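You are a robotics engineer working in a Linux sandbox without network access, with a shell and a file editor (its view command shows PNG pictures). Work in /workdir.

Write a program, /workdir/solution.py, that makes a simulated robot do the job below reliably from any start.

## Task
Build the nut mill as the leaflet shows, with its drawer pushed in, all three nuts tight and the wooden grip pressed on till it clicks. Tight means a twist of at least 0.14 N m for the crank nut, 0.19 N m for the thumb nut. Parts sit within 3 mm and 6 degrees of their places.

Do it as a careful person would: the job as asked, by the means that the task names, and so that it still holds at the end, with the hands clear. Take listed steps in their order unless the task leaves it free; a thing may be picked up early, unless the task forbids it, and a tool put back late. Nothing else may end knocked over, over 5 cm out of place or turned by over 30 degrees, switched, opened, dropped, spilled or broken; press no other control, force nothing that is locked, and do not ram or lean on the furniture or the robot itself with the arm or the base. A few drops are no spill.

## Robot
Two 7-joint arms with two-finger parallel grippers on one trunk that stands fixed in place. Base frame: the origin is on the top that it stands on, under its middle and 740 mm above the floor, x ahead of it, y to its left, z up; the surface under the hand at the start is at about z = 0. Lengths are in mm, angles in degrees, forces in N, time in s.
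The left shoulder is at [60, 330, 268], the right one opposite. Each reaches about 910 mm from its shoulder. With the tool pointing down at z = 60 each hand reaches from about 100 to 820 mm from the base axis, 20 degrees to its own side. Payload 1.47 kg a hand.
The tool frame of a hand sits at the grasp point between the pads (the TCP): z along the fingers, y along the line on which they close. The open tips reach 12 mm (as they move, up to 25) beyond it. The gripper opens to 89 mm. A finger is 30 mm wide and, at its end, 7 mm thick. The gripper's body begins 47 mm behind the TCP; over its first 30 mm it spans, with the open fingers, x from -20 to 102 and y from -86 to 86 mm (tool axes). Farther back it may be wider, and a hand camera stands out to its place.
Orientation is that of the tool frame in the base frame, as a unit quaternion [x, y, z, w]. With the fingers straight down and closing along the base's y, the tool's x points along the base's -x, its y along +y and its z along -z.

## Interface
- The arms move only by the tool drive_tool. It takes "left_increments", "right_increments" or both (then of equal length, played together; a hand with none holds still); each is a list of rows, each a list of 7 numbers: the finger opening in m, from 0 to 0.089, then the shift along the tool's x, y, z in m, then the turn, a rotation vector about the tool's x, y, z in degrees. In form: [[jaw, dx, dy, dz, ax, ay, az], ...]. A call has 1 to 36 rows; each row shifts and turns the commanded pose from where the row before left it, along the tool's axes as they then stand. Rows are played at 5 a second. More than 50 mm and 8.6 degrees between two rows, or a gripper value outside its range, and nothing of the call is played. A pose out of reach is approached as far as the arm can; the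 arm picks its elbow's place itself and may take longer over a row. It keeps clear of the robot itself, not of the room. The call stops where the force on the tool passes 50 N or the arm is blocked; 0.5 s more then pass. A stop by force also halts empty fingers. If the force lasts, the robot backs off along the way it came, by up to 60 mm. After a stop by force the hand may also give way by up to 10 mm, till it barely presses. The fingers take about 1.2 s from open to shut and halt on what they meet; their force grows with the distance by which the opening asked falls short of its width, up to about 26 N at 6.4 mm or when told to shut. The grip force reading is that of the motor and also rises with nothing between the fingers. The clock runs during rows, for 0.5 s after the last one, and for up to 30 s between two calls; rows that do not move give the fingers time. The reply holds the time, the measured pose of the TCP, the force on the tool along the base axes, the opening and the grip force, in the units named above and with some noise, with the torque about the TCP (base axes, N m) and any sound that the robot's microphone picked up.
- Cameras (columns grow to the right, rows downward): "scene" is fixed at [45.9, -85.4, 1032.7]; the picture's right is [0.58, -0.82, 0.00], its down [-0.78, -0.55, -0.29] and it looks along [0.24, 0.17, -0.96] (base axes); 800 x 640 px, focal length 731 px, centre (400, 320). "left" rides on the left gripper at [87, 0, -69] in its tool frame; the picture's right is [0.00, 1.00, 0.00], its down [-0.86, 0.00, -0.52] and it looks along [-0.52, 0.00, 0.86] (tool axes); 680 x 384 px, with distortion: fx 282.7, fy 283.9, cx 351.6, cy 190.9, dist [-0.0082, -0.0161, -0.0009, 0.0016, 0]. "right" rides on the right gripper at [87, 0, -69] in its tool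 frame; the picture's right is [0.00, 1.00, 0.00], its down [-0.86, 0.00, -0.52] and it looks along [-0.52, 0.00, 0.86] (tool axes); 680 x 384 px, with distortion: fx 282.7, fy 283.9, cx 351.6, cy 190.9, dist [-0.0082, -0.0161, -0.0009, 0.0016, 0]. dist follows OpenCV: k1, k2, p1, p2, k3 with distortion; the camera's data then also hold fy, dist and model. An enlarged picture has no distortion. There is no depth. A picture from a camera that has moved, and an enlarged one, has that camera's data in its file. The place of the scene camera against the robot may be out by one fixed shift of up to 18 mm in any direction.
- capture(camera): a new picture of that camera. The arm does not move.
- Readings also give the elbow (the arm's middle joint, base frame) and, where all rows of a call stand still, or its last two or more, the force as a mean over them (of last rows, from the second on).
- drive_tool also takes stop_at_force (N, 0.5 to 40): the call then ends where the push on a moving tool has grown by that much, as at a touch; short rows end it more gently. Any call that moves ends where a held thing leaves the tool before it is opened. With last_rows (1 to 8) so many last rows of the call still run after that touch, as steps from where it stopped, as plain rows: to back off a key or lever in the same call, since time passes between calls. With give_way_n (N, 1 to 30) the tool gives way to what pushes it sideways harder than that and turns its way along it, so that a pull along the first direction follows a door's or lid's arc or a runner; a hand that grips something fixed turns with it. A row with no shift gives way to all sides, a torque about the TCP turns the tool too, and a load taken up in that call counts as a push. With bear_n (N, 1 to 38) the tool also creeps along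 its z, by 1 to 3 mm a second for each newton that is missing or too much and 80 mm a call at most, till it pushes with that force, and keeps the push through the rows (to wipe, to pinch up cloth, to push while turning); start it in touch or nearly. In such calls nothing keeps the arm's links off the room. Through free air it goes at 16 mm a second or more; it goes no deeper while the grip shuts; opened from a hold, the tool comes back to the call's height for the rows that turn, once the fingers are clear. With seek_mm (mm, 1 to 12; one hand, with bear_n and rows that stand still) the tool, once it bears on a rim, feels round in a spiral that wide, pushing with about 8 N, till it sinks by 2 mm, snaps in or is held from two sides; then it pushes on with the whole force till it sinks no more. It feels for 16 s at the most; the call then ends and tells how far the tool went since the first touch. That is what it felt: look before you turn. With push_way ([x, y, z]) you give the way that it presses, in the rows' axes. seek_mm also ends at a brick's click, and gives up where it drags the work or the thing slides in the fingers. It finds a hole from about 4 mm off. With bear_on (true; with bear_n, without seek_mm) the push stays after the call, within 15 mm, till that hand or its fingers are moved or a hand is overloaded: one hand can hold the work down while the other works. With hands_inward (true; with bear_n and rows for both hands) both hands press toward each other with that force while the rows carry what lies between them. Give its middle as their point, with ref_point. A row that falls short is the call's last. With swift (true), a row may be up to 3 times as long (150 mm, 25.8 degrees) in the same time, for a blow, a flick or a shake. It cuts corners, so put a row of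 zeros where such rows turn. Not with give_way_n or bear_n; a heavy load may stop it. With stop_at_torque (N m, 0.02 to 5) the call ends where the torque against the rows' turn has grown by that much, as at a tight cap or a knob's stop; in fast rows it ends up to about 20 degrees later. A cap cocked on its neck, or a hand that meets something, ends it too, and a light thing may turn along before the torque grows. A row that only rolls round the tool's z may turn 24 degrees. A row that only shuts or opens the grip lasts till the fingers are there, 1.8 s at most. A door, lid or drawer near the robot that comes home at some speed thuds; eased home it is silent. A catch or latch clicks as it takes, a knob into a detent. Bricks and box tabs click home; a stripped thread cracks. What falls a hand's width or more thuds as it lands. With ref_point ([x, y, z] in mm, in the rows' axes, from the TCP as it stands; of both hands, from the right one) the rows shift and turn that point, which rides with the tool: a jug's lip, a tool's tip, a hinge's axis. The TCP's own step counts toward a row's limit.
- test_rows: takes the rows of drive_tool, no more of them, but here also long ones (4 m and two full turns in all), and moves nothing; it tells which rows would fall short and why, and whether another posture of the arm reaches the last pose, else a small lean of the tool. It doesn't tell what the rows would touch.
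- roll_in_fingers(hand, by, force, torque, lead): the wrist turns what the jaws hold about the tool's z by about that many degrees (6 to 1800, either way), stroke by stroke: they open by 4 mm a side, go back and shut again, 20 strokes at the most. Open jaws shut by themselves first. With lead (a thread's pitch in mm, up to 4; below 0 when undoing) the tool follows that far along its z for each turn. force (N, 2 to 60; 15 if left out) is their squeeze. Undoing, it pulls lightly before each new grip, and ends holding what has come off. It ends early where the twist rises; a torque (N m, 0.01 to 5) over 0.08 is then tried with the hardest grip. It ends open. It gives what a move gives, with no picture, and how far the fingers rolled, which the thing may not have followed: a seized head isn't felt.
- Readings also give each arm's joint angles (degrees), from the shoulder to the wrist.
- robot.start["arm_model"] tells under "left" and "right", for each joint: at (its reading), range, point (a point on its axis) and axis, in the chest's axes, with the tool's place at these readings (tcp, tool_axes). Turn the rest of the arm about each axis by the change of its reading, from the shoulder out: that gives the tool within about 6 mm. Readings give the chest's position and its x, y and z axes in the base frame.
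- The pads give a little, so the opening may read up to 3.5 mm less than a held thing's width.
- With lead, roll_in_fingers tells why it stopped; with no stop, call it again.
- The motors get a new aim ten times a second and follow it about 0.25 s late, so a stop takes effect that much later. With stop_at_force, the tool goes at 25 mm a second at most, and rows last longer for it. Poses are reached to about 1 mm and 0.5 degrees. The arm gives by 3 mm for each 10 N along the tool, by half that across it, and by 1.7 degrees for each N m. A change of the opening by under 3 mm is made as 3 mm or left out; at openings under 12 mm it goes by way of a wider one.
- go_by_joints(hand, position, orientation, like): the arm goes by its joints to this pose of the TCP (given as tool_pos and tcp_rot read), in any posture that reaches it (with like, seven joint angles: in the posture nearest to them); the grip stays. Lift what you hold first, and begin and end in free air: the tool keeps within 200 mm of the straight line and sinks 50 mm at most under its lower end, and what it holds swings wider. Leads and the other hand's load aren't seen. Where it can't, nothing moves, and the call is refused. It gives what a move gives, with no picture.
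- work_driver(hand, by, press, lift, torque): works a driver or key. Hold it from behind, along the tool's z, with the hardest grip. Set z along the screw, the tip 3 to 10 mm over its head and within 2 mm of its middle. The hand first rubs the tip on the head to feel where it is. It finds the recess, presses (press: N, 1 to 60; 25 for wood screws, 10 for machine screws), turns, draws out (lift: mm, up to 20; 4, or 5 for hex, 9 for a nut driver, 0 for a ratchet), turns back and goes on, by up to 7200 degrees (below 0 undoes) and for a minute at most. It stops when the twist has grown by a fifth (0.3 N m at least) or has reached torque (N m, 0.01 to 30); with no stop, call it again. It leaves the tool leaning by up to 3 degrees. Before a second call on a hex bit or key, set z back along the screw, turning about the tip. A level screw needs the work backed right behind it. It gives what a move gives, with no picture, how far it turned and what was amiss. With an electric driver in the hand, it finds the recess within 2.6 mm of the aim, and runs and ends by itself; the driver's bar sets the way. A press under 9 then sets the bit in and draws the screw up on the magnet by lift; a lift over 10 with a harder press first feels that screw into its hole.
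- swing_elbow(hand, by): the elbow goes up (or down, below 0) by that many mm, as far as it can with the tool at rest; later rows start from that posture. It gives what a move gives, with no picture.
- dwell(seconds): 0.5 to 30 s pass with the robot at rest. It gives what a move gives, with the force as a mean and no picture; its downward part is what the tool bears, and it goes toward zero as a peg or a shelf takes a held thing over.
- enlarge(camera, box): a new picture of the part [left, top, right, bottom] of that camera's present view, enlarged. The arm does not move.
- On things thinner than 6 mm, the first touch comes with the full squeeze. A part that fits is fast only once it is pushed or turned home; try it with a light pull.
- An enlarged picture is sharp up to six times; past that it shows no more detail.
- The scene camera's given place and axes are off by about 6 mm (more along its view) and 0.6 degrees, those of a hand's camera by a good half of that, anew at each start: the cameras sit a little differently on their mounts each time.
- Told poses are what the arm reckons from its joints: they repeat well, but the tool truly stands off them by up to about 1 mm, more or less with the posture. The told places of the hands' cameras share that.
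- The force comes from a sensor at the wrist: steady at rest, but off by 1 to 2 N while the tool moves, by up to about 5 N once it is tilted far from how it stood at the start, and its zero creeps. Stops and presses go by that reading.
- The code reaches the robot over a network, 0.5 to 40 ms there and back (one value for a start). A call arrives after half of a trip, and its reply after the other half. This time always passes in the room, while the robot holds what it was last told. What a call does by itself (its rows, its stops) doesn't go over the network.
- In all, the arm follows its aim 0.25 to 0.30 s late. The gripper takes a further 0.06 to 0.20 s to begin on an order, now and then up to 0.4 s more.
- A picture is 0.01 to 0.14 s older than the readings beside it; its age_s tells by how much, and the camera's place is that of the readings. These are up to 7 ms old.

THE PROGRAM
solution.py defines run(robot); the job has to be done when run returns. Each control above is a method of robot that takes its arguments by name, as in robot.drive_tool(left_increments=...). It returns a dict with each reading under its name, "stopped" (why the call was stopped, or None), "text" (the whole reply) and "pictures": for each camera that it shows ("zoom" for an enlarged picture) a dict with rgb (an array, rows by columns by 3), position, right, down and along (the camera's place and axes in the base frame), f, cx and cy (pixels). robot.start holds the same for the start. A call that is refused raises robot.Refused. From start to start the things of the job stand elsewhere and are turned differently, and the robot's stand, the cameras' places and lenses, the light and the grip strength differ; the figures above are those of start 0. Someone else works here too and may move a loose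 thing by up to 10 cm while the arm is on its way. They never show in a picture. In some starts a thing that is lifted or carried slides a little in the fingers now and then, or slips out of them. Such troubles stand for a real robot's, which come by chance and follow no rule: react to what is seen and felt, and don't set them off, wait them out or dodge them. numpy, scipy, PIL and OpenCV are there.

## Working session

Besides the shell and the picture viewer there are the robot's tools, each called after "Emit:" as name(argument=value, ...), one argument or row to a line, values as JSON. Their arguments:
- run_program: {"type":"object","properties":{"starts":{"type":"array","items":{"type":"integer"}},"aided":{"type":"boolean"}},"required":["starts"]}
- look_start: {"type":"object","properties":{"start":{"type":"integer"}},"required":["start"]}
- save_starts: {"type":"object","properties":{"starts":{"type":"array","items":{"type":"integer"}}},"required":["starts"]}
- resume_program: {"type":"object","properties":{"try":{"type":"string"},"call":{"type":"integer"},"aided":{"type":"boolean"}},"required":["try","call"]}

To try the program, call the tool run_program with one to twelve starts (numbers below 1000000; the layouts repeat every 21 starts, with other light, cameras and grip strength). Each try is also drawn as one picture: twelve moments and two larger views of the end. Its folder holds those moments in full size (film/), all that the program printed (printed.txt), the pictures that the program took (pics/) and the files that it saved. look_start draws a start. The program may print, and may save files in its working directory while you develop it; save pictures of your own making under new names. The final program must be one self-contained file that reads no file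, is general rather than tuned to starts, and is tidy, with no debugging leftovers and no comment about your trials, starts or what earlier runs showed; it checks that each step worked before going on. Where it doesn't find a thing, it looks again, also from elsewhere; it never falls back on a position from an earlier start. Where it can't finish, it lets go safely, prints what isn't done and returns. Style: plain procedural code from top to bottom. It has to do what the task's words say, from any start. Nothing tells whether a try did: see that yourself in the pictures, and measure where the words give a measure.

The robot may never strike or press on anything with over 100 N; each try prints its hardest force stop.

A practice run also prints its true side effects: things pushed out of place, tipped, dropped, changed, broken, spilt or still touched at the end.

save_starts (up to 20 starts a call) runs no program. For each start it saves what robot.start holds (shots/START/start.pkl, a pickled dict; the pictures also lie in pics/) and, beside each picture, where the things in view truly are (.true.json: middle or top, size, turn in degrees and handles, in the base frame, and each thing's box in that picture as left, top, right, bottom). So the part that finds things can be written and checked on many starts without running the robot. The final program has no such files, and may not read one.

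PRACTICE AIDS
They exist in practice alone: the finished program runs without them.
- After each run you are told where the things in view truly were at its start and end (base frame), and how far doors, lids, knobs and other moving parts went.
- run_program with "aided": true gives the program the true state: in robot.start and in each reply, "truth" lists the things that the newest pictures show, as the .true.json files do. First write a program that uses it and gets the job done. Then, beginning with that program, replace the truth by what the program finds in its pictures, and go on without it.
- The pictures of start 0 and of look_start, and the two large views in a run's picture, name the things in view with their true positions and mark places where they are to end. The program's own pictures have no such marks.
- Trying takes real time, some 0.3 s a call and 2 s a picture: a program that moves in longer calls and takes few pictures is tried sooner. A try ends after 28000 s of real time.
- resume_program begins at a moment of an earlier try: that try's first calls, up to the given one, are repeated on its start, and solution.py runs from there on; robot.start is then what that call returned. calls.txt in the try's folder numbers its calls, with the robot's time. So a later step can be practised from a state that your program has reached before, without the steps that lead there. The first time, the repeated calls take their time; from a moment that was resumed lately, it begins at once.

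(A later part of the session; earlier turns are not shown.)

Emit:
run_program(
  starts=[170,172,173,174,175,176,178,179,180,181,186],
)

```text
start 170: the program ran to its end; ended at 2392 s after 1573 calls; force stops 0; side effects: none; picture: runs/057_start170/film.png
truly, at the start (base frame, mm): mill body middle [390.0, 449.0, 73.0], turned -78.0 degrees; meal drawer middle [242.0, 536.0, 19.0], turned -179.0 degrees; burr ring middle [193.0, 783.0, 12.0], turned -106.0 degrees; cone shaft middle [486.0, 213.0, 73.0], turned -91.0 degrees; brass hopper middle [346.0, 685.0, 26.0], turned 55.0 degrees; bridge bar middle [441.0, 213.0, 23.0], turned -91.0 degrees; nylon bush middle [377.0, 576.0, 5.0], turned -120.0 degrees; crank arm middle [305.0, 233.0, 16.0], turned 101.0 degrees; long spacer middle [459.0, 595.0, 30.0], turned 102.0 degrees; long spacer middle [396.0, 845.0, 30.0], turned 60.0 degrees; wooden grip middle [259.0, 386.0, 12.0], turned -41.0 degrees; crank nut middle [192.0, 398.0, 9.0], turned -15.0 degrees; thumb nut middle [512.0, 351.0, 9.0], turned -72.0 degrees; thumb nut middle [289.0, 138.0, 9.0], turned 50.0 degrees; kulfi mould middle [321.0, 26.0, 43.0], turned 90.0 degrees; kulfi mould middle [321.0, -52.0, 43.0], turned 90.0 degrees
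truly, at the end (base frame, mm): mill body middle [389.0, 449.0, 73.0], turned -78.0 degrees; meal drawer middle [370.0, 446.0, 29.0], turned -78.0 degrees; burr ring middle [390.0, 449.0, 76.0], turned -109.0 degrees; cone shaft middle [389.0, 449.0, 119.0], turned -132.0 degrees; brass hopper middle [390.0, 449.0, 96.0], turned 83.0 degrees; bridge bar middle [390.0, 450.0, 129.0], turned -78.0 degrees; nylon bush middle [389.0, 449.0, 139.0], turned -138.0 degrees; knurled collar middle [389.0, 449.0, 151.0], turned -9.0 degrees; crank arm middle [368.0, 417.0, 175.0], turned -124.0 degrees; long spacer middle [377.0, 505.0, 94.0], turned 174.0 degrees; long spacer middle [402.0, 392.0, 94.0], turned 44.0 degrees; wooden grip middle [346.0, 385.0, 187.0], turned 104.0 degrees; crank nut middle [389.0, 449.0, 179.0], turned 122.0 degrees; thumb nut middle [377.0, 506.0, 143.0], turned 172.0 degrees; thumb nut middle [401.0, 392.0, 143.0], turned 122.0 degrees; bamboo stick middle [428.0, -505.0, 74.0], turned 90.0 degrees
At 443 s: the spacer 2 has slipped out of the left hand.
At 637 s: the bar has slipped out of the left hand.
At 1088 s: the thumb nut 2 has slipped out of the left hand.
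At 1698 s: the collar has slipped out of the left hand.
At 1862 s: the crank has slipped out of the left hand.
The nut mill is built.

start 172: the program ran to its end; ended at 1674 s after 988 calls; force stops 0; side effects: none; picture: runs/057_start172/film.png
truly, at the start (base frame, mm): mill body middle [454.0, 489.0, 73.0], turned 97.0 degrees; meal drawer middle [245.0, 627.0, 19.0], turned -90.0 degrees; burr ring middle [211.0, 397.0, 12.0], turned 32.0 degrees; cone shaft middle [507.0, 237.0, 73.0], turned -92.0 degrees; brass hopper middle [398.0, 712.0, 26.0], turned -176.0 degrees; bridge bar middle [462.0, 238.0, 23.0], turned -92.0 degrees; nylon bush middle [155.0, 270.0, 5.0], turned -21.0 degrees; knurled collar middle [258.0, 289.0, 8.0], turned 68.0 degrees; crank arm middle [535.0, 141.0, 22.0], turned -60.0 degrees; long spacer middle [249.0, 710.0, 30.0], turned -112.0 degrees; long spacer middle [513.0, 621.0, 30.0], turned 171.0 degrees; wooden grip middle [215.0, 107.0, 12.0], turned 97.0 degrees; crank nut middle [284.0, 338.0, 9.0], turned -24.0 degrees; thumb nut middle [207.0, 523.0, 9.0], turned -69.0 degrees; thumb nut middle [311.0, 478.0, 9.0], turned 18.0 degrees; kulfi mould middle [321.0, 26.0, 43.0], turned 90.0 degrees
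truly, at the end (base frame, mm): mill body middle [385.0, 488.0, 73.0], turned 145.0 degrees; meal drawer middle [396.0, 504.0, 29.0], turned 145.0 degrees; burr ring middle [385.0, 488.0, 76.0], turned -3.0 degrees; cone shaft middle [385.0, 489.0, 119.0], turned -172.0 degrees; brass hopper middle [386.0, 488.0, 96.0], turned 134.0 degrees; bridge bar middle [385.0, 488.0, 129.0], turned -35.0 degrees; nylon bush middle [385.0, 489.0, 139.0], turned -31.0 degrees; knurled collar middle [385.0, 489.0, 151.0], turned 177.0 degrees; crank arm middle [378.0, 528.0, 174.0], turned 101.0 degrees; long spacer middle [337.0, 522.0, 94.0], turned 149.0 degrees; long spacer middle [432.0, 455.0, 94.0], turned -35.0 degrees; wooden grip middle [371.0, 566.0, 186.0], turned -92.0 degrees; crank nut middle [385.0, 491.0, 179.0], turned -82.0 degrees; thumb nut middle [432.0, 455.0, 143.0], turned -37.0 degrees; thumb nut middle [337.0, 522.0, 143.0], turned -118.0 degrees; bamboo stick middle [428.0, -505.0, 74.0], turned 90.0 degrees
The nut mill is built.

start 173: the program ran to its end; ended at 1811 s after 1015 calls; force stops 0; side effects: none; picture: runs/057_start173/film.png
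truly, at the start (base frame, mm): mill body middle [444.0, 494.0, 73.0], turned 101.0 degrees; meal drawer middle [311.0, 735.0, 19.0], turned -74.0 degrees; burr ring middle [304.0, 592.0, 12.0], turned 175.0 degrees; cone shaft middle [464.0, 283.0, 73.0], turned -96.0 degrees; brass hopper middle [452.0, 742.0, 26.0], turned -64.0 degrees; bridge bar middle [419.0, 288.0, 23.0], turned -96.0 degrees; nylon bush middle [302.0, 511.0, 5.0], turned 166.0 degrees; knurled collar middle [234.0, 210.0, 8.0], turned 53.0 degrees; crank arm middle [192.0, 531.0, 16.0], turned 83.0 degrees; long spacer middle [426.0, 618.0, 30.0], turned -157.0 degrees; long spacer middle [415.0, 842.0, 30.0], turned 175.0 degrees; wooden grip middle [166.0, 424.0, 12.0], turned 136.0 degrees; crank nut middle [254.0, 271.0, 9.0], turned 140.0 degrees; thumb nut middle [279.0, 455.0, 9.0], turned 20.0 degrees; thumb nut middle [320.0, 247.0, 9.0], turned 79.0 degrees; kulfi mould middle [321.0, 26.0, 43.0], turned 90.0 degrees
truly, at the end (base frame, mm): mill body middle [416.0, 493.0, 73.0], turned 164.0 degrees; meal drawer middle [422.0, 512.0, 29.0], turned 164.0 degrees; burr ring middle [416.0, 493.0, 76.0], turned 160.0 degrees; cone shaft middle [416.0, 494.0, 119.0], turned -163.0 degrees; brass hopper middle [416.0, 493.0, 96.0], turned -79.0 degrees; bridge bar middle [417.0, 493.0, 129.0], turned -16.0 degrees; nylon bush middle [417.0, 494.0, 139.0], turned -34.0 degrees; knurled collar middle [416.0, 494.0, 151.0], turned 149.0 degrees; crank arm middle [397.0, 527.0, 175.0], turned 121.0 degrees; long spacer middle [360.0, 510.0, 94.0], turned 88.0 degrees; long spacer middle [472.0, 477.0, 94.0], turned -121.0 degrees; wooden grip middle [377.0, 560.0, 188.0], turned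 -91.0 degrees; crank nut middle [416.0, 495.0, 179.0], turned -53.0 degrees; thumb nut middle [472.0, 478.0, 143.0], turned 114.0 degrees; thumb nut middle [360.0, 509.0, 143.0], turned 160.0 degrees; bamboo stick middle [428.0, -505.0, 74.0], turned 90.0 degrees
The nut mill is built.

start 174: the program ran to its end; ended at 1751 s after 1093 calls; force stops 0; side effects: none; picture: runs/057_start174/film.png
truly, at the start (base frame, mm): mill body middle [402.0, 348.0, 73.0], turned -92.0 degrees; meal drawer middle [278.0, 593.0, 19.0], turned -152.0 degrees; burr ring middle [281.0, 364.0, 12.0], turned -156.0 degrees; cone shaft middle [477.0, 135.0, 73.0], turned -92.0 degrees; brass hopper middle [469.0, 620.0, 26.0], turned 144.0 degrees; bridge bar middle [432.0, 137.0, 23.0], turned -92.0 degrees; nylon bush middle [509.0, 318.0, 5.0], turned -42.0 degrees; knurled collar middle [636.0, 89.0, 8.0], turned 138.0 degrees; crank arm middle [264.0, 130.0, 16.0], turned -12.0 degrees; long spacer middle [217.0, 395.0, 30.0], turned 130.0 degrees; long spacer middle [328.0, 743.0, 30.0], turned 70.0 degrees; wooden grip middle [183.0, 37.0, 12.0], turned -168.0 degrees; crank nut middle [262.0, 299.0, 9.0], turned 23.0 degrees; thumb nut middle [165.0, 284.0, 9.0], turned -70.0 degrees; thumb nut middle [303.0, 209.0, 9.0], turned -35.0 degrees; kulfi mould middle [321.0, -74.0, 43.0], turned 90.0 degrees
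truly, at the end (base frame, mm): mill body middle [402.0, 348.0, 73.0], turned -92.0 degrees; meal drawer middle [382.0, 348.0, 29.0], turned -92.0 degrees; burr ring middle [402.0, 348.0, 76.0], turned -116.0 degrees; cone shaft middle [401.0, 347.0, 119.0], turned -49.0 degrees; brass hopper middle [403.0, 347.0, 96.0], turned 171.0 degrees; bridge bar middle [401.0, 347.0, 129.0], turned -93.0 degrees; nylon bush middle [401.0, 346.0, 139.0], turned -114.0 degrees; knurled collar middle [400.0, 346.0, 151.0], turned -163.0 degrees; crank arm middle [371.0, 320.0, 174.0], turned -137.0 degrees; long spacer middle [403.0, 406.0, 94.0], turned 18.0 degrees; long spacer middle [400.0, 290.0, 94.0], turned -114.0 degrees; wooden grip middle [342.0, 293.0, 185.0], turned 166.0 degrees; crank nut middle [399.0, 345.0, 179.0], turned 109.0 degrees; thumb nut middle [404.0, 406.0, 143.0], turned 70.0 degrees; thumb nut middle [400.0, 290.0, 143.0], turned 15.0 degrees; bamboo stick middle [428.0, -605.0, 74.0], turned 90.0 degrees
At 1475 s: the crank nut does not get down and tight.
The nut mill is built.

start 175: the program ran to its end; ended at 2562 s after 1746 calls; force stops 0; side effects: none; picture: runs/057_start175/film.png
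truly, at the start (base frame, mm): mill body middle [230.0, 472.0, 73.0], turned -158.0 degrees; meal drawer middle [567.0, 710.0, 19.0], turned 113.0 degrees; burr ring middle [408.0, 396.0, 12.0], turned 109.0 degrees; cone shaft middle [437.0, 193.0, 73.0], turned -88.0 degrees; brass hopper middle [180.0, 724.0, 26.0], turned 175.0 degrees; bridge bar middle [392.0, 192.0, 23.0], turned -88.0 degrees; nylon bush middle [257.0, 164.0, 5.0], turned 116.0 degrees; knurled collar middle [193.0, 162.0, 8.0], turned 128.0 degrees; crank arm middle [483.0, 111.0, 21.0], turned 145.0 degrees; long spacer middle [420.0, 737.0, 30.0], turned 121.0 degrees; long spacer middle [461.0, 546.0, 30.0], turned 148.0 degrees; wooden grip middle [270.0, 70.0, 20.0], turned 123.0 degrees; crank nut middle [80.0, 188.0, 9.0], turned 15.0 degrees; thumb nut middle [409.0, 503.0, 9.0], turned 55.0 degrees; thumb nut middle [271.0, 347.0, 9.0], turned -131.0 degrees; kulfi mould middle [271.0, -24.0, 43.0], turned 90.0 degrees
truly, at the end (base frame, mm): mill body middle [334.0, 513.0, 73.0], turned -175.0 degrees; meal drawer middle [333.0, 532.0, 29.0], turned -175.0 degrees; burr ring middle [334.0, 512.0, 76.0], turned 76.0 degrees; cone shaft middle [333.0, 514.0, 119.0], turned 52.0 degrees; brass hopper middle [334.0, 513.0, 96.0], turned 91.0 degrees; bridge bar middle [334.0, 513.0, 129.0], turned 5.0 degrees; nylon bush middle [333.0, 514.0, 139.0], turned 165.0 degrees; knurled collar middle [333.0, 514.0, 151.0], turned -111.0 degrees; crank arm middle [302.0, 538.0, 174.0], turned 143.0 degrees; long spacer middle [275.0, 507.0, 94.0], turned -106.0 degrees; long spacer middle [391.0, 519.0, 94.0], turned 93.0 degrees; wooden grip middle [271.0, 562.0, 186.0], turned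 119.0 degrees; crank nut middle [333.0, 514.0, 179.0], turned 103.0 degrees; thumb nut middle [276.0, 507.0, 143.0], turned 133.0 degrees; thumb nut middle [391.0, 518.0, 143.0], turned -32.0 degrees; bamboo stick middle [378.0, -555.0, 74.0], turned 90.0 degrees
At 123 s: there is no place to work on the mill.
At 285 s: there is no place to work on the mill.
At 674 s: the body is not where it was.
At 893 s: the shaft does not get down to the table.
At 1227 s: the thumb nut 1 has slipped out of the left hand.
The nut mill is built.

start 176: the program ran to its end; ended at 1447 s after 791 calls; force stops 0; side effects: none; picture: runs/057_start176/film.png
truly, at the start (base frame, mm): mill body middle [346.0, 58.0, 73.0], turned -20.0 degrees; meal drawer middle [169.0, 98.0, 19.0], turned 7.0 degrees; burr ring middle [311.0, 396.0, 12.0], turned -158.0 degrees; cone shaft middle [463.0, -168.0, 73.0], turned -93.0 degrees; brass hopper middle [571.0, 375.0, 26.0], turned -37.0 degrees; bridge bar middle [418.0, -165.0, 23.0], turned -93.0 degrees; nylon bush middle [419.0, 219.0, 5.0], turned -148.0 degrees; knurled collar middle [206.0, -101.0, 8.0], turned -82.0 degrees; crank arm middle [477.0, 126.0, 16.0], turned -83.0 degrees; long spacer middle [318.0, 248.0, 30.0], turned 156.0 degrees; long spacer middle [431.0, 175.0, 30.0], turned -105.0 degrees; wooden grip middle [490.0, 8.0, 12.0], turned 127.0 degrees; crank nut middle [210.0, -21.0, 9.0], turned 159.0 degrees; thumb nut middle [319.0, -244.0, 9.0], turned -36.0 degrees; thumb nut middle [247.0, -202.0, 9.0], turned -21.0 degrees; parts board middle [421.0, -165.0, 9.0], turned -93.0 degrees
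truly, at the end (base frame, mm): mill body middle [346.0, 58.0, 73.0], turned -20.0 degrees; meal drawer middle [339.0, 39.0, 29.0], turned -20.0 degrees; burr ring middle [346.0, 58.0, 76.0], turned 122.0 degrees; cone shaft middle [346.0, 57.0, 119.0], turned -69.0 degrees; brass hopper middle [346.0, 57.0, 96.0], turned -87.0 degrees; bridge bar middle [346.0, 58.0, 129.0], turned 160.0 degrees; nylon bush middle [346.0, 58.0, 139.0], turned -153.0 degrees; knurled collar middle [346.0, 57.0, 151.0], turned -43.0 degrees; crank arm middle [362.0, 23.0, 176.0], turned -64.0 degrees; long spacer middle [292.0, 78.0, 94.0], turned 157.0 degrees; long spacer middle [401.0, 37.0, 94.0], turned -90.0 degrees; wooden grip middle [379.0, -12.0, 189.0], turned -167.0 degrees; crank nut middle [346.0, 57.0, 179.0], turned -97.0 degrees; thumb nut middle [401.0, 38.0, 143.0], turned 118.0 degrees; thumb nut middle [292.0, 78.0, 143.0], turned 70.0 degrees; kulfi mould middle [321.0, -530.0, 43.0], turned 90.0 degrees
The nut mill is built.

start 178: the program ran to its end; ended at 1871 s after 1145 calls; force stops 0; side effects: none; picture: runs/057_start178/film.png
truly, at the start (base frame, mm): mill body middle [451.0, 245.0, 73.0], turned -82.0 degrees; burr ring middle [453.0, 432.0, 12.0], turned 79.0 degrees; cone shaft middle [428.0, 26.0, 73.0], turned -102.0 degrees; brass hopper middle [326.0, 568.0, 26.0], turned 12.0 degrees; bridge bar middle [384.0, 36.0, 23.0], turned -102.0 degrees; nylon bush middle [166.0, 93.0, 5.0], turned 10.0 degrees; knurled collar middle [261.0, 258.0, 8.0], turned 97.0 degrees; crank arm middle [216.0, 25.0, 16.0], turned 142.0 degrees; long spacer middle [345.0, 222.0, 30.0], turned 20.0 degrees; long spacer middle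 [314.0, 343.0, 30.0], turned -157.0 degrees; wooden grip middle [224.0, 115.0, 12.0], turned 100.0 degrees; crank nut middle [270.0, 165.0, 9.0], turned 154.0 degrees; thumb nut middle [145.0, 174.0, 9.0], turned 145.0 degrees; thumb nut middle [238.0, 358.0, 9.0], turned 164.0 degrees; parts board middle [387.0, 35.0, 9.0], turned -102.0 degrees; kulfi mould middle [321.0, -174.0, 43.0], turned 90.0 degrees
truly, at the end (base frame, mm): mill body middle [451.0, 245.0, 73.0], turned -83.0 degrees; meal drawer middle [431.0, 243.0, 29.0], turned -83.0 degrees; burr ring middle [451.0, 245.0, 76.0], turned -4.0 degrees; cone shaft middle [450.0, 245.0, 119.0], turned -134.0 degrees; brass hopper middle [452.0, 245.0, 96.0], turned -85.0 degrees; bridge bar middle [451.0, 246.0, 129.0], turned -83.0 degrees; nylon bush middle [450.0, 245.0, 139.0], turned -13.0 degrees; knurled collar middle [449.0, 245.0, 151.0], turned 61.0 degrees; crank arm middle [426.0, 215.0, 175.0], turned -128.0 degrees; long spacer middle [443.0, 304.0, 94.0], turned -84.0 degrees; long spacer middle [459.0, 188.0, 94.0], turned 101.0 degrees; wooden grip middle [401.0, 184.0, 187.0], turned -171.0 degrees; crank nut middle [449.0, 245.0, 179.0], turned 77.0 degrees; thumb nut middle [443.0, 303.0, 143.0], turned -170.0 degrees; thumb nut middle [458.0, 188.0, 143.0], turned 151.0 degrees; kulfi stand base middle [378.0, -480.0, 44.0], turned -90.0 degrees
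At 1284 s: the crank stands too high.
The nut mill is built.

start 179: the program ran to its end; ended at 1342 s after 731 calls; force stops 0; side effects: none; picture: runs/057_start179/film.png
truly, at the start (base frame, mm): mill body middle [400.0, 72.0, 73.0], turned -109.0 degrees; meal drawer middle [287.0, -100.0, 19.0], turned -86.0 degrees; burr ring middle [95.0, 227.0, 12.0], turned -2.0 degrees; cone shaft middle [481.0, -166.0, 73.0], turned -84.0 degrees; brass hopper middle [490.0, 270.0, 26.0], turned 4.0 degrees; bridge bar middle [436.0, -171.0, 23.0], turned -84.0 degrees; nylon bush middle [283.0, 182.0, 5.0], turned -1.0 degrees; knurled collar middle [104.0, -255.0, 8.0], turned -91.0 degrees; crank arm middle [169.0, -257.0, 16.0], turned -106.0 degrees; long spacer middle [416.0, 225.0, 30.0], turned 175.0 degrees; long spacer middle [421.0, 389.0, 30.0], turned -123.0 degrees; wooden grip middle [286.0, -214.0, 12.0], turned 130.0 degrees; crank nut middle [149.0, -151.0, 9.0], turned 162.0 degrees; thumb nut middle [212.0, 258.0, 9.0], turned -155.0 degrees; thumb nut middle [564.0, -199.0, 9.0], turned -168.0 degrees; parts board middle [439.0, -170.0, 9.0], turned -84.0 degrees
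truly, at the end (base frame, mm): mill body middle [400.0, 72.0, 73.0], turned -109.0 degrees; meal drawer middle [381.0, 79.0, 29.0], turned -109.0 degrees; burr ring middle [16.0, 214.0, 12.0], turned -2.0 degrees; cone shaft middle [481.0, -166.0, 73.0], turned -84.0 degrees; brass hopper middle [490.0, 270.0, 26.0], turned 4.0 degrees; bridge bar middle [436.0, -171.0, 23.0], turned -84.0 degrees; nylon bush middle [299.0, 221.0, 5.0], turned -5.0 degrees; knurled collar middle [104.0, -255.0, 8.0], turned -91.0 degrees; crank arm middle [169.0, -257.0, 16.0], turned -106.0 degrees; long spacer middle [416.0, 225.0, 30.0], turned 175.0 degrees; long spacer middle [421.0, 389.0, 30.0], turned -123.0 degrees; wooden grip middle [286.0, -214.0, 12.0], turned 130.0 degrees; crank nut middle [149.0, -151.0, 9.0], turned 162.0 degrees; thumb nut middle [212.0, 258.0, 9.0], turned -155.0 degrees; thumb nut middle [564.0, -199.0, 9.0], turned -168.0 degrees; kulfi mould middle [321.0, -530.0, 43.0], turned 90.0 degrees
At 207 s: the ring is not where it was.
At 378 s: the ring is not to be seen.
At 561 s: the ring is not to be seen.
At 728 s: the ring is not where it was.
At 903 s: the ring is not to be seen.
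At 1108 s: the ring is not to be seen.
At 1305 s: the ring is not to be seen.
Not done: fitting the ring, fitting the shaft, fitting the hopper, fitting the spacer 1, fitting the spacer 2, fitting the bar, fitting the thumb nut 1, fitting the thumb nut 2, fitting the bush, fitting the collar, fitting the crank, fitting the crank nut, fitting the grip, pressing the grip on, turning the crank to its place

start 180: the program ran to its end; ended at 1874 s after 1224 calls; force stops 0; side effects: none; picture: runs/057_start180/film.png
truly, at the start (base frame, mm): mill body middle [438.0, 413.0, 73.0], turned -175.0 degrees; meal drawer middle [101.0, 644.0, 19.0], turned 50.0 degrees; burr ring middle [404.0, 675.0, 12.0], turned -117.0 degrees; cone shaft middle [490.0, 235.0, 73.0], turned -90.0 degrees; brass hopper middle [368.0, 799.0, 26.0], turned 118.0 degrees; bridge bar middle [445.0, 235.0, 23.0], turned -90.0 degrees; nylon bush middle [242.0, 450.0, 5.0], turned -144.0 degrees; knurled collar middle [212.0, 312.0, 8.0], turned 50.0 degrees; crank arm middle [286.0, 344.0, 16.0], turned -81.0 degrees; long spacer middle [236.0, 555.0, 30.0], turned -97.0 degrees; long spacer middle [642.0, 734.0, 30.0], turned -2.0 degrees; wooden grip middle [263.0, 501.0, 12.0], turned -40.0 degrees; crank nut middle [251.0, 194.0, 9.0], turned -71.0 degrees; thumb nut middle [284.0, 89.0, 9.0], turned -148.0 degrees; thumb nut middle [293.0, 239.0, 9.0], turned 78.0 degrees; kulfi mould middle [321.0, 26.0, 43.0], turned 90.0 degrees
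truly, at the end (base frame, mm): mill body middle [438.0, 413.0, 73.0], turned -175.0 degrees; meal drawer middle [436.0, 433.0, 29.0], turned -175.0 degrees; burr ring middle [439.0, 413.0, 76.0], turned -155.0 degrees; cone shaft middle [438.0, 414.0, 119.0], turned 137.0 degrees; brass hopper middle [440.0, 413.0, 96.0], turned 2.0 degrees; bridge bar middle [439.0, 413.0, 129.0], turned 5.0 degrees; nylon bush middle [438.0, 414.0, 139.0], turned -55.0 degrees; knurled collar middle [438.0, 414.0, 151.0], turned 17.0 degrees; crank arm middle [409.0, 440.0, 174.0], turned 140.0 degrees; long spacer middle [496.0, 418.0, 94.0], turned -143.0 degrees; long spacer middle [380.0, 409.0, 94.0], turned -139.0 degrees; wooden grip middle [379.0, 465.0, 187.0], turned -98.0 degrees; crank nut middle [437.0, 415.0, 179.0], turned -102.0 degrees; thumb nut middle [380.0, 409.0, 143.0], turned -165.0 degrees; thumb nut middle [496.0, 418.0, 143.0], turned 118.0 degrees; bamboo stick middle [428.0, -505.0, 74.0], turned 90.0 degrees
At 115 s: the drawer is not where it was.
At 374 s: the hopper stands too high.
At 1327 s: the collar has slipped out of the left hand.
The nut mill is built.

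start 181: the program ran to its end; ended at 1522 s after 851 calls; force stops 0; side effects: none; picture: runs/057_start181/film.png
truly, at the start (base frame, mm): mill body middle [482.0, 381.0, 73.0], turned -179.0 degrees; meal drawer middle [198.0, 110.0, 19.0], turned -149.0 degrees; burr ring middle [394.0, 0.0, 12.0], turned -9.0 degrees; cone shaft middle [491.0, -143.0, 73.0], turned -72.0 degrees; brass hopper middle [316.0, 379.0, 26.0], turned -10.0 degrees; bridge bar middle [448.0, -157.0, 23.0], turned -72.0 degrees; nylon bush middle [123.0, -135.0, 5.0], turned 3.0 degrees; knurled collar middle [306.0, -30.0, 8.0], turned 20.0 degrees; crank arm middle [187.0, -50.0, 16.0], turned 178.0 degrees; long spacer middle [505.0, 26.0, 30.0], turned 133.0 degrees; long spacer middle [429.0, 91.0, 30.0], turned -126.0 degrees; wooden grip middle [236.0, -120.0, 12.0], turned 86.0 degrees; crank nut middle [199.0, -283.0, 9.0], turned 89.0 degrees; thumb nut middle [477.0, 107.0, 9.0], turned 115.0 degrees; thumb nut middle [207.0, -225.0, 9.0], turned 137.0 degrees; parts board middle [451.0, -156.0, 9.0], turned -72.0 degrees
truly, at the end (base frame, mm): mill body middle [459.0, 309.0, 73.0], turned 164.0 degrees; meal drawer middle [464.0, 328.0, 29.0], turned 165.0 degrees; burr ring middle [459.0, 309.0, 76.0], turned 20.0 degrees; cone shaft middle [459.0, 309.0, 119.0], turned -157.0 degrees; brass hopper middle [460.0, 309.0, 96.0], turned -116.0 degrees; bridge bar middle [459.0, 308.0, 129.0], turned -16.0 degrees; nylon bush middle [459.0, 309.0, 139.0], turned 93.0 degrees; knurled collar middle [459.0, 309.0, 151.0], turned 63.0 degrees; crank arm middle [440.0, 342.0, 175.0], turned 120.0 degrees; long spacer middle [515.0, 293.0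, 94.0], turned 175.0 degrees; long spacer middle [403.0, 325.0, 94.0], turned -114.0 degrees; wooden grip middle [420.0, 376.0, 189.0], turned -99.0 degrees; crank nut middle [458.0, 310.0, 179.0], turned 115.0 degrees; thumb nut middle [403.0, 325.0, 143.0], turned -149.0 degrees; thumb nut middle [515.0, 293.0, 143.0], turned -66.0 degrees; kulfi mould middle [321.0, -530.0, 43.0], turned 90.0 degrees
The nut mill is built.

start 186: the program ran to its end; ended at 1724 s after 1018 calls; force stops 0; side effects: none; picture: runs/057_start186/film.png
truly, at the start (base frame, mm): mill body middle [235.0, 47.0, 73.0], turned 160.0 degrees; meal drawer middle [210.0, 455.0, 19.0], turned 168.0 degrees; burr ring middle [423.0, 429.0, 12.0], turned -138.0 degrees; cone shaft middle [461.0, 27.0, 73.0], turned -88.0 degrees; brass hopper middle [424.0, 572.0, 26.0], turned 110.0 degrees; bridge bar middle [416.0, 26.0, 23.0], turned -88.0 degrees; nylon bush middle [318.0, 262.0, 5.0], turned -52.0 degrees; knurled collar middle [179.0, 348.0, 8.0], turned 2.0 degrees; crank arm middle [172.0, -82.0, 16.0], turned 2.0 degrees; long spacer middle [356.0, 338.0, 30.0], turned 171.0 degrees; long spacer middle [312.0, 552.0, 30.0], turned 154.0 degrees; wooden grip middle [383.0, 194.0, 12.0], turned 28.0 degrees; crank nut middle [520.0, -47.0, 9.0], turned -74.0 degrees; thumb nut middle [148.0, 236.0, 9.0], turned 136.0 degrees; thumb nut middle [245.0, -90.0, 9.0], turned -71.0 degrees; kulfi mould middle [321.0, -174.0, 43.0], turned 90.0 degrees
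truly, at the end (base frame, mm): mill body middle [235.0, 47.0, 73.0], turned 159.0 degrees; meal drawer middle [242.0, 65.0, 29.0], turned 159.0 degrees; burr ring middle [235.0, 46.0, 76.0], turned 156.0 degrees; cone shaft middle [234.0, 47.0, 119.0], turned 105.0 degrees; brass hopper middle [236.0, 45.0, 96.0], turned 74.0 degrees; bridge bar middle [235.0, 46.0, 129.0], turned -21.0 degrees; nylon bush middle [234.0, 47.0, 139.0], turned -54.0 degrees; knurled collar middle [234.0, 47.0, 151.0], turned -56.0 degrees; crank arm middle [218.0, 82.0, 175.0], turned 114.0 degrees; long spacer middle [289.0, 26.0, 94.0], turned 155.0 degrees; long spacer middle [180.0, 67.0, 94.0], turned 86.0 degrees; wooden grip middle [202.0, 118.0, 187.0], turned 127.0 degrees; crank nut middle [234.0, 48.0, 179.0], turned 107.0 degrees; thumb nut middle [289.0, 26.0, 143.0], turned 61.0 degrees; thumb nut middle [181.0, 67.0, 143.0], turned 111.0 degrees; kulfi stand base middle [378.0, -480.0, 44.0], turned -90.0 degrees
At 264 s: the hopper is not where it was.
The nut mill is built.
```

```bash
cd /workdir; sed -n '/STEP ring/,$p' runs/057_start179/log.txt | grep -v "no route left \[3[24]0\|still there" | cut -c1-260 | head -90; grep lens runs/057_start179/log.txt
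```

```text
STEP ring 152 MB 305
   measure ring [ 93.3 233.9   0. ] y-0.0 t0.0 moved [-2.   7.4  0. ] 0.0 score ['0.00']
MISHAP the ring is not where it was
CHECKPOINT mishap159 call 159
STEP make_safe 159 MB 305
STEP survey 160 MB 305
   no route left [363.2 563.4 300. ] y23.0 t158.8
   no route left [351.3 562.3 300. ] y29.6 t175.2
   offers ring [('0.50', '[ 15.9 214.3   0.7] y-0.0 t1.5'), ('0.50', '[ 15.9 214.3   0.7] y-0.0 t1.5'), ('0.50', '[ 16.1 214.3   1. ] y0.0 t1.5'), ('0.46', '[ 14.7 214.7   0. ] y-0.0 t0.0'), ('0.14', '[ 208.1 -514.6   24.9] y-180.0 t176.7'), ('0.11', '[ 304.4 
   examined ring [ 15.9 214.3   0.7] y-0.0 t1.5 0 []
   examined ring [ 208.1 -514.6   24.9] y-180.0 t176.7 3 [('0.09', '[ 227.7 -496.3   26.1] y132.7 t73.7'), ('0.09', '[ 241.9 -463.    33.2] y-128.3 t138.7')]
   examined ring [ 304.4 -434.    25.1] y179.9 t176.3 3 [('0.07', '[ 296.  -447.    30.7] y-77.4 t112.0'), ('0.06', '[ 246.4 -439.3   33.6] y-68.6 t112.8')]
   examined ring [ 208.2 -422.9   26. ] y-180.0 t177.2 3 [('0.15', '[ 248.6 -399.    25.9] y-115.0 t66.5')]
STEP ring 256 MB 323
MISHAP the ring is not to be seen
CHECKPOINT mishap256 call 256
STEP make_safe 256 MB 323
STEP survey 257 MB 323
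   no route left [401.3 571.2 300. ] y43.1 t151.2
   no route left [371.4 533.6 300. ] y41.5 t180.0
   offers ring [('0.50', '[ 15.3 214.5  -0. ] y-0.0 t0.0'), ('0.49', '[ 16.  214.2   0.6] y0.0 t2.0'), ('0.48', '[ 15.7 214.5   0.2] y-0.0 t0.8'), ('0.46', '[ 15.7 214.6   0.1] y-0.0 t1.9'), ('0.14', '[ 293.6 -378.2   25.4] y179.9 t173.5'), ('0.08', '[ 198.6 -
   examined ring [ 15.3 214.5  -0. ] y-0.0 t0.0 0 []
   examined ring [ 293.6 -378.2   25.4] y179.9 t173.5 3 [('0.07', '[ 280.9 -359.5   21.9] y-40.1 t70.8'), ('0.15', '[ 371.5 -461.7   33.2] y119.7 t132.0')]
   examined ring [ 198.6 -471.6   -0. ] y-0.0 t0.0 3 [('0.07', '[ 235.5 -475.2   35.3] y126.2 t133.6'), ('0.08', '[ 256.6 -479.1   30.1] y-124.3 t109.9')]
   examined ring [715.2 310.3  23.2] y-46.6 t88.5 0 []
STEP ring 340 MB 323
MISHAP the ring is not to be seen
CHECKPOINT mishap340 call 340
STEP make_safe 340 MB 323
STEP survey 340 MB 323
   no route left [383.9 589.  300. ] y36.1 t155.6
   no route left [366.4 538.9 300. ] y34.1 t173.6
   offers ring [('0.46', '[ 16.1 214.3   0. ] y0.0 t0.0'), ('0.46', '[ 16.4 214.1   0.2] y0.0 t1.5'), ('0.46', '[ 16.4 214.1   0.2] y-0.0 t1.5'), ('0.46', '[ 16.3 214.3   0. ] y0.0 t0.0'), ('0.41', '[ 15.8 214.8  -0.5] y0.1 t3.1'), ('0.09', '[467.6 158.6  23. 
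   examined ring [ 16.1 214.3   0. ] y0.0 t0.0 0 []
   examined ring [467.6 158.6  23. ] y74.1 t94.6 3 [('0.24', '[565.6 210.7  68.7] y136.6 t72.3')]
   examined ring [ 303.6 -517.8   24.6] y-179.5 t171.3 3 [('0.09', '[ 275.2 -504.6   30.5] y58.0 t111.0'), ('0.09', '[ 317.2 -458.2   32.1] y44.1 t132.6')]
STEP ring 429 MB 323
   measure ring [558.8 214.3  68.7] y144.1 t72.3 moved [-6.8  3.6 -0. ] 7.6 score ['0.01']
MISHAP the ring is not where it was
CHECKPOINT mishap437 call 437
STEP make_safe 437 MB 323
STEP survey 438 MB 323
   no route left [399.3 581.1 300. ] y23.8 t155.7
   no route left [355.4 552.5 300. ] y9.5 t179.2
   offers ring [('0.46', '[ 15.3 214.3  -0.1] y0.0 t1.7'), ('0.46', '[ 15.4 214.2  -0.1] y0.0 t1.8'), ('0.42', '[ 16.  213.7   0. ] y0.0 t3.2'), ('0.42', '[ 16.1 213.7   0. ] y0.0 t3.3'), ('0.38', '[ 14.6 214.4   0. ] y0.0 t0.0'), ('0.07', '[ 207.4 -417.6   24
   examined ring [ 295.  -456.6   24.3] y-149.7 t88.1 3 [('0.06', '[ 297.1 -420.3   24.3] y-33.4 t72.9'), ('0.06', '[ 248.7 -435.8   23.6] y131.8 t95.5')]
   examined ring [401.8  79.9  60.8] y0.0 t2.3 3 []
   examined ring [ 15.3 214.3  -0.1] y0.0 t1.7 0 []
   examined ring [ 207.4 -417.6   24. ] y180.0 t177.1 3 [('0.06', '[ 216.5 -431.6   23.2] y143.4 t91.2'), ('0.09', '[ 243.6 -385.6   25.2] y45.1 t94.9')]
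STEP ring 533 MB 323
MISHAP the ring is not to be seen
CHECKPOINT mishap533 call 533
STEP make_safe 533 MB 323
STEP survey 534 MB 323
   no route left [424.5 538.  300. ] y7.5 t146.0
   no route left [335.9 555.9 300. ] y11.8 t176.4
   offers ring [('0.45', '[ 17.3 214.5   0.2] y-0.0 t1.9'), ('0.45', '[ 18.2 213.8   1. ] y0.0 t2.0'), ('0.44', '[ 16.9 214.7  -0. ] y0.0 t0.0'), ('0.16', '[554.4 257.4  29.6] y-14.8 t93.0'), ('0.06', '[ 276.  -389.4   22.2] y45.0 t89.1'), ('0.05', '[ 299.3 -5
   examined ring [554.4 257.4  29.6] y-14.8 t93.0 3 [('0.12', '[553.2 265.8  72.7] y-154.0 t105.2'), ('0.16', '[563.4 296.2  29. ] y75.0 t104.1')]
   examined ring [ 276.  -389.4   22.2] y45.0 t89.1 3 [('0.06', '[ 305.5 -361.3   34.8] y-27.8 t135.4')]
   examined ring [ 17.3 214.5   0.2] y-0.0 t1.9 0 []
   examined ring [ 299.3 -517.9   -0. ] y-0.0 t0.0 3 [('0.07', '[ 273.5 -499.2   25. ] y54.0 t92.2'), ('0.07', '[ 259.4 -497.2   24.1] y-29.9 t91.5')]
STEP ring 631 MB 323
MISHAP the ring is not to be seen
CHECKPOINT mishap631 call 631
STEP make_safe 631 MB 323
STEP survey 632 MB 323
   no route left [437.6 533.1 300. ] y44.7 t152.8
   no route left [325.  565.8 300. ] y3.3 t172.7
   offers ring [('0.52', '[ 15.7 214.3   0.3] y-0.0 t0.4'), ('0.51', '[ 15.8 214.2   0.4] y0.0 t0.5'), ('0.51', '[ 15.7 214.2   0.3] y0.0 t0.5'), ('0.51', '[ 15.7 214.2   0.3] y0.0 t0.5'), ('0.50', '[ 15.3 214.7   0. ] y0.0 t0.0'), ('0.09', '[ 318.6 -517.3   2
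   examined ring [ 213.9 -525.8   -0. ] y-0.0 t0.0 3 [('0.07', '[ 228.1 -515.2   30.4] y102.1 t101.7'), ('0.18', '[ 332.1 -489.6   28.2] y22.8 t156.2')]
   examined ring [ 318.6 -517.3   23.9] y55.2 t94.4 3 [('0.06', '[ 277.3 -509.    31.5] y93.0 t156.3'), ('0.07', '[ 318.8 -468.    32. ] y52.0 t158.4')]
   examined ring [ 15.7 214.3   0.3] y-0.0 t0.4 0 []
   examined ring [ 308.1 -507.3   -0. ] y-0.0 t0.0 3 [('0.10', '[ 279.2 -507.6   18.4] y44.0 t86.8'), ('0.07', '[ 266.9 -504.2   29.1] y-179.9 t113.4')]
STEP ring 729 MB 323
MISHAP the ring is not to be seen
CHECKPOINT mishap729 call 729
STEP make_safe 729 MB 323
STEP park 730 MB 323
STEP park 730 MB 323
   lens [   2.7  -39.3 -106.4] [   0.1  -39.7 -101.9] body [399.3  72.4   0. ] y-109.3 t0.0 table [  -35. -1000.   740.   515.]
```

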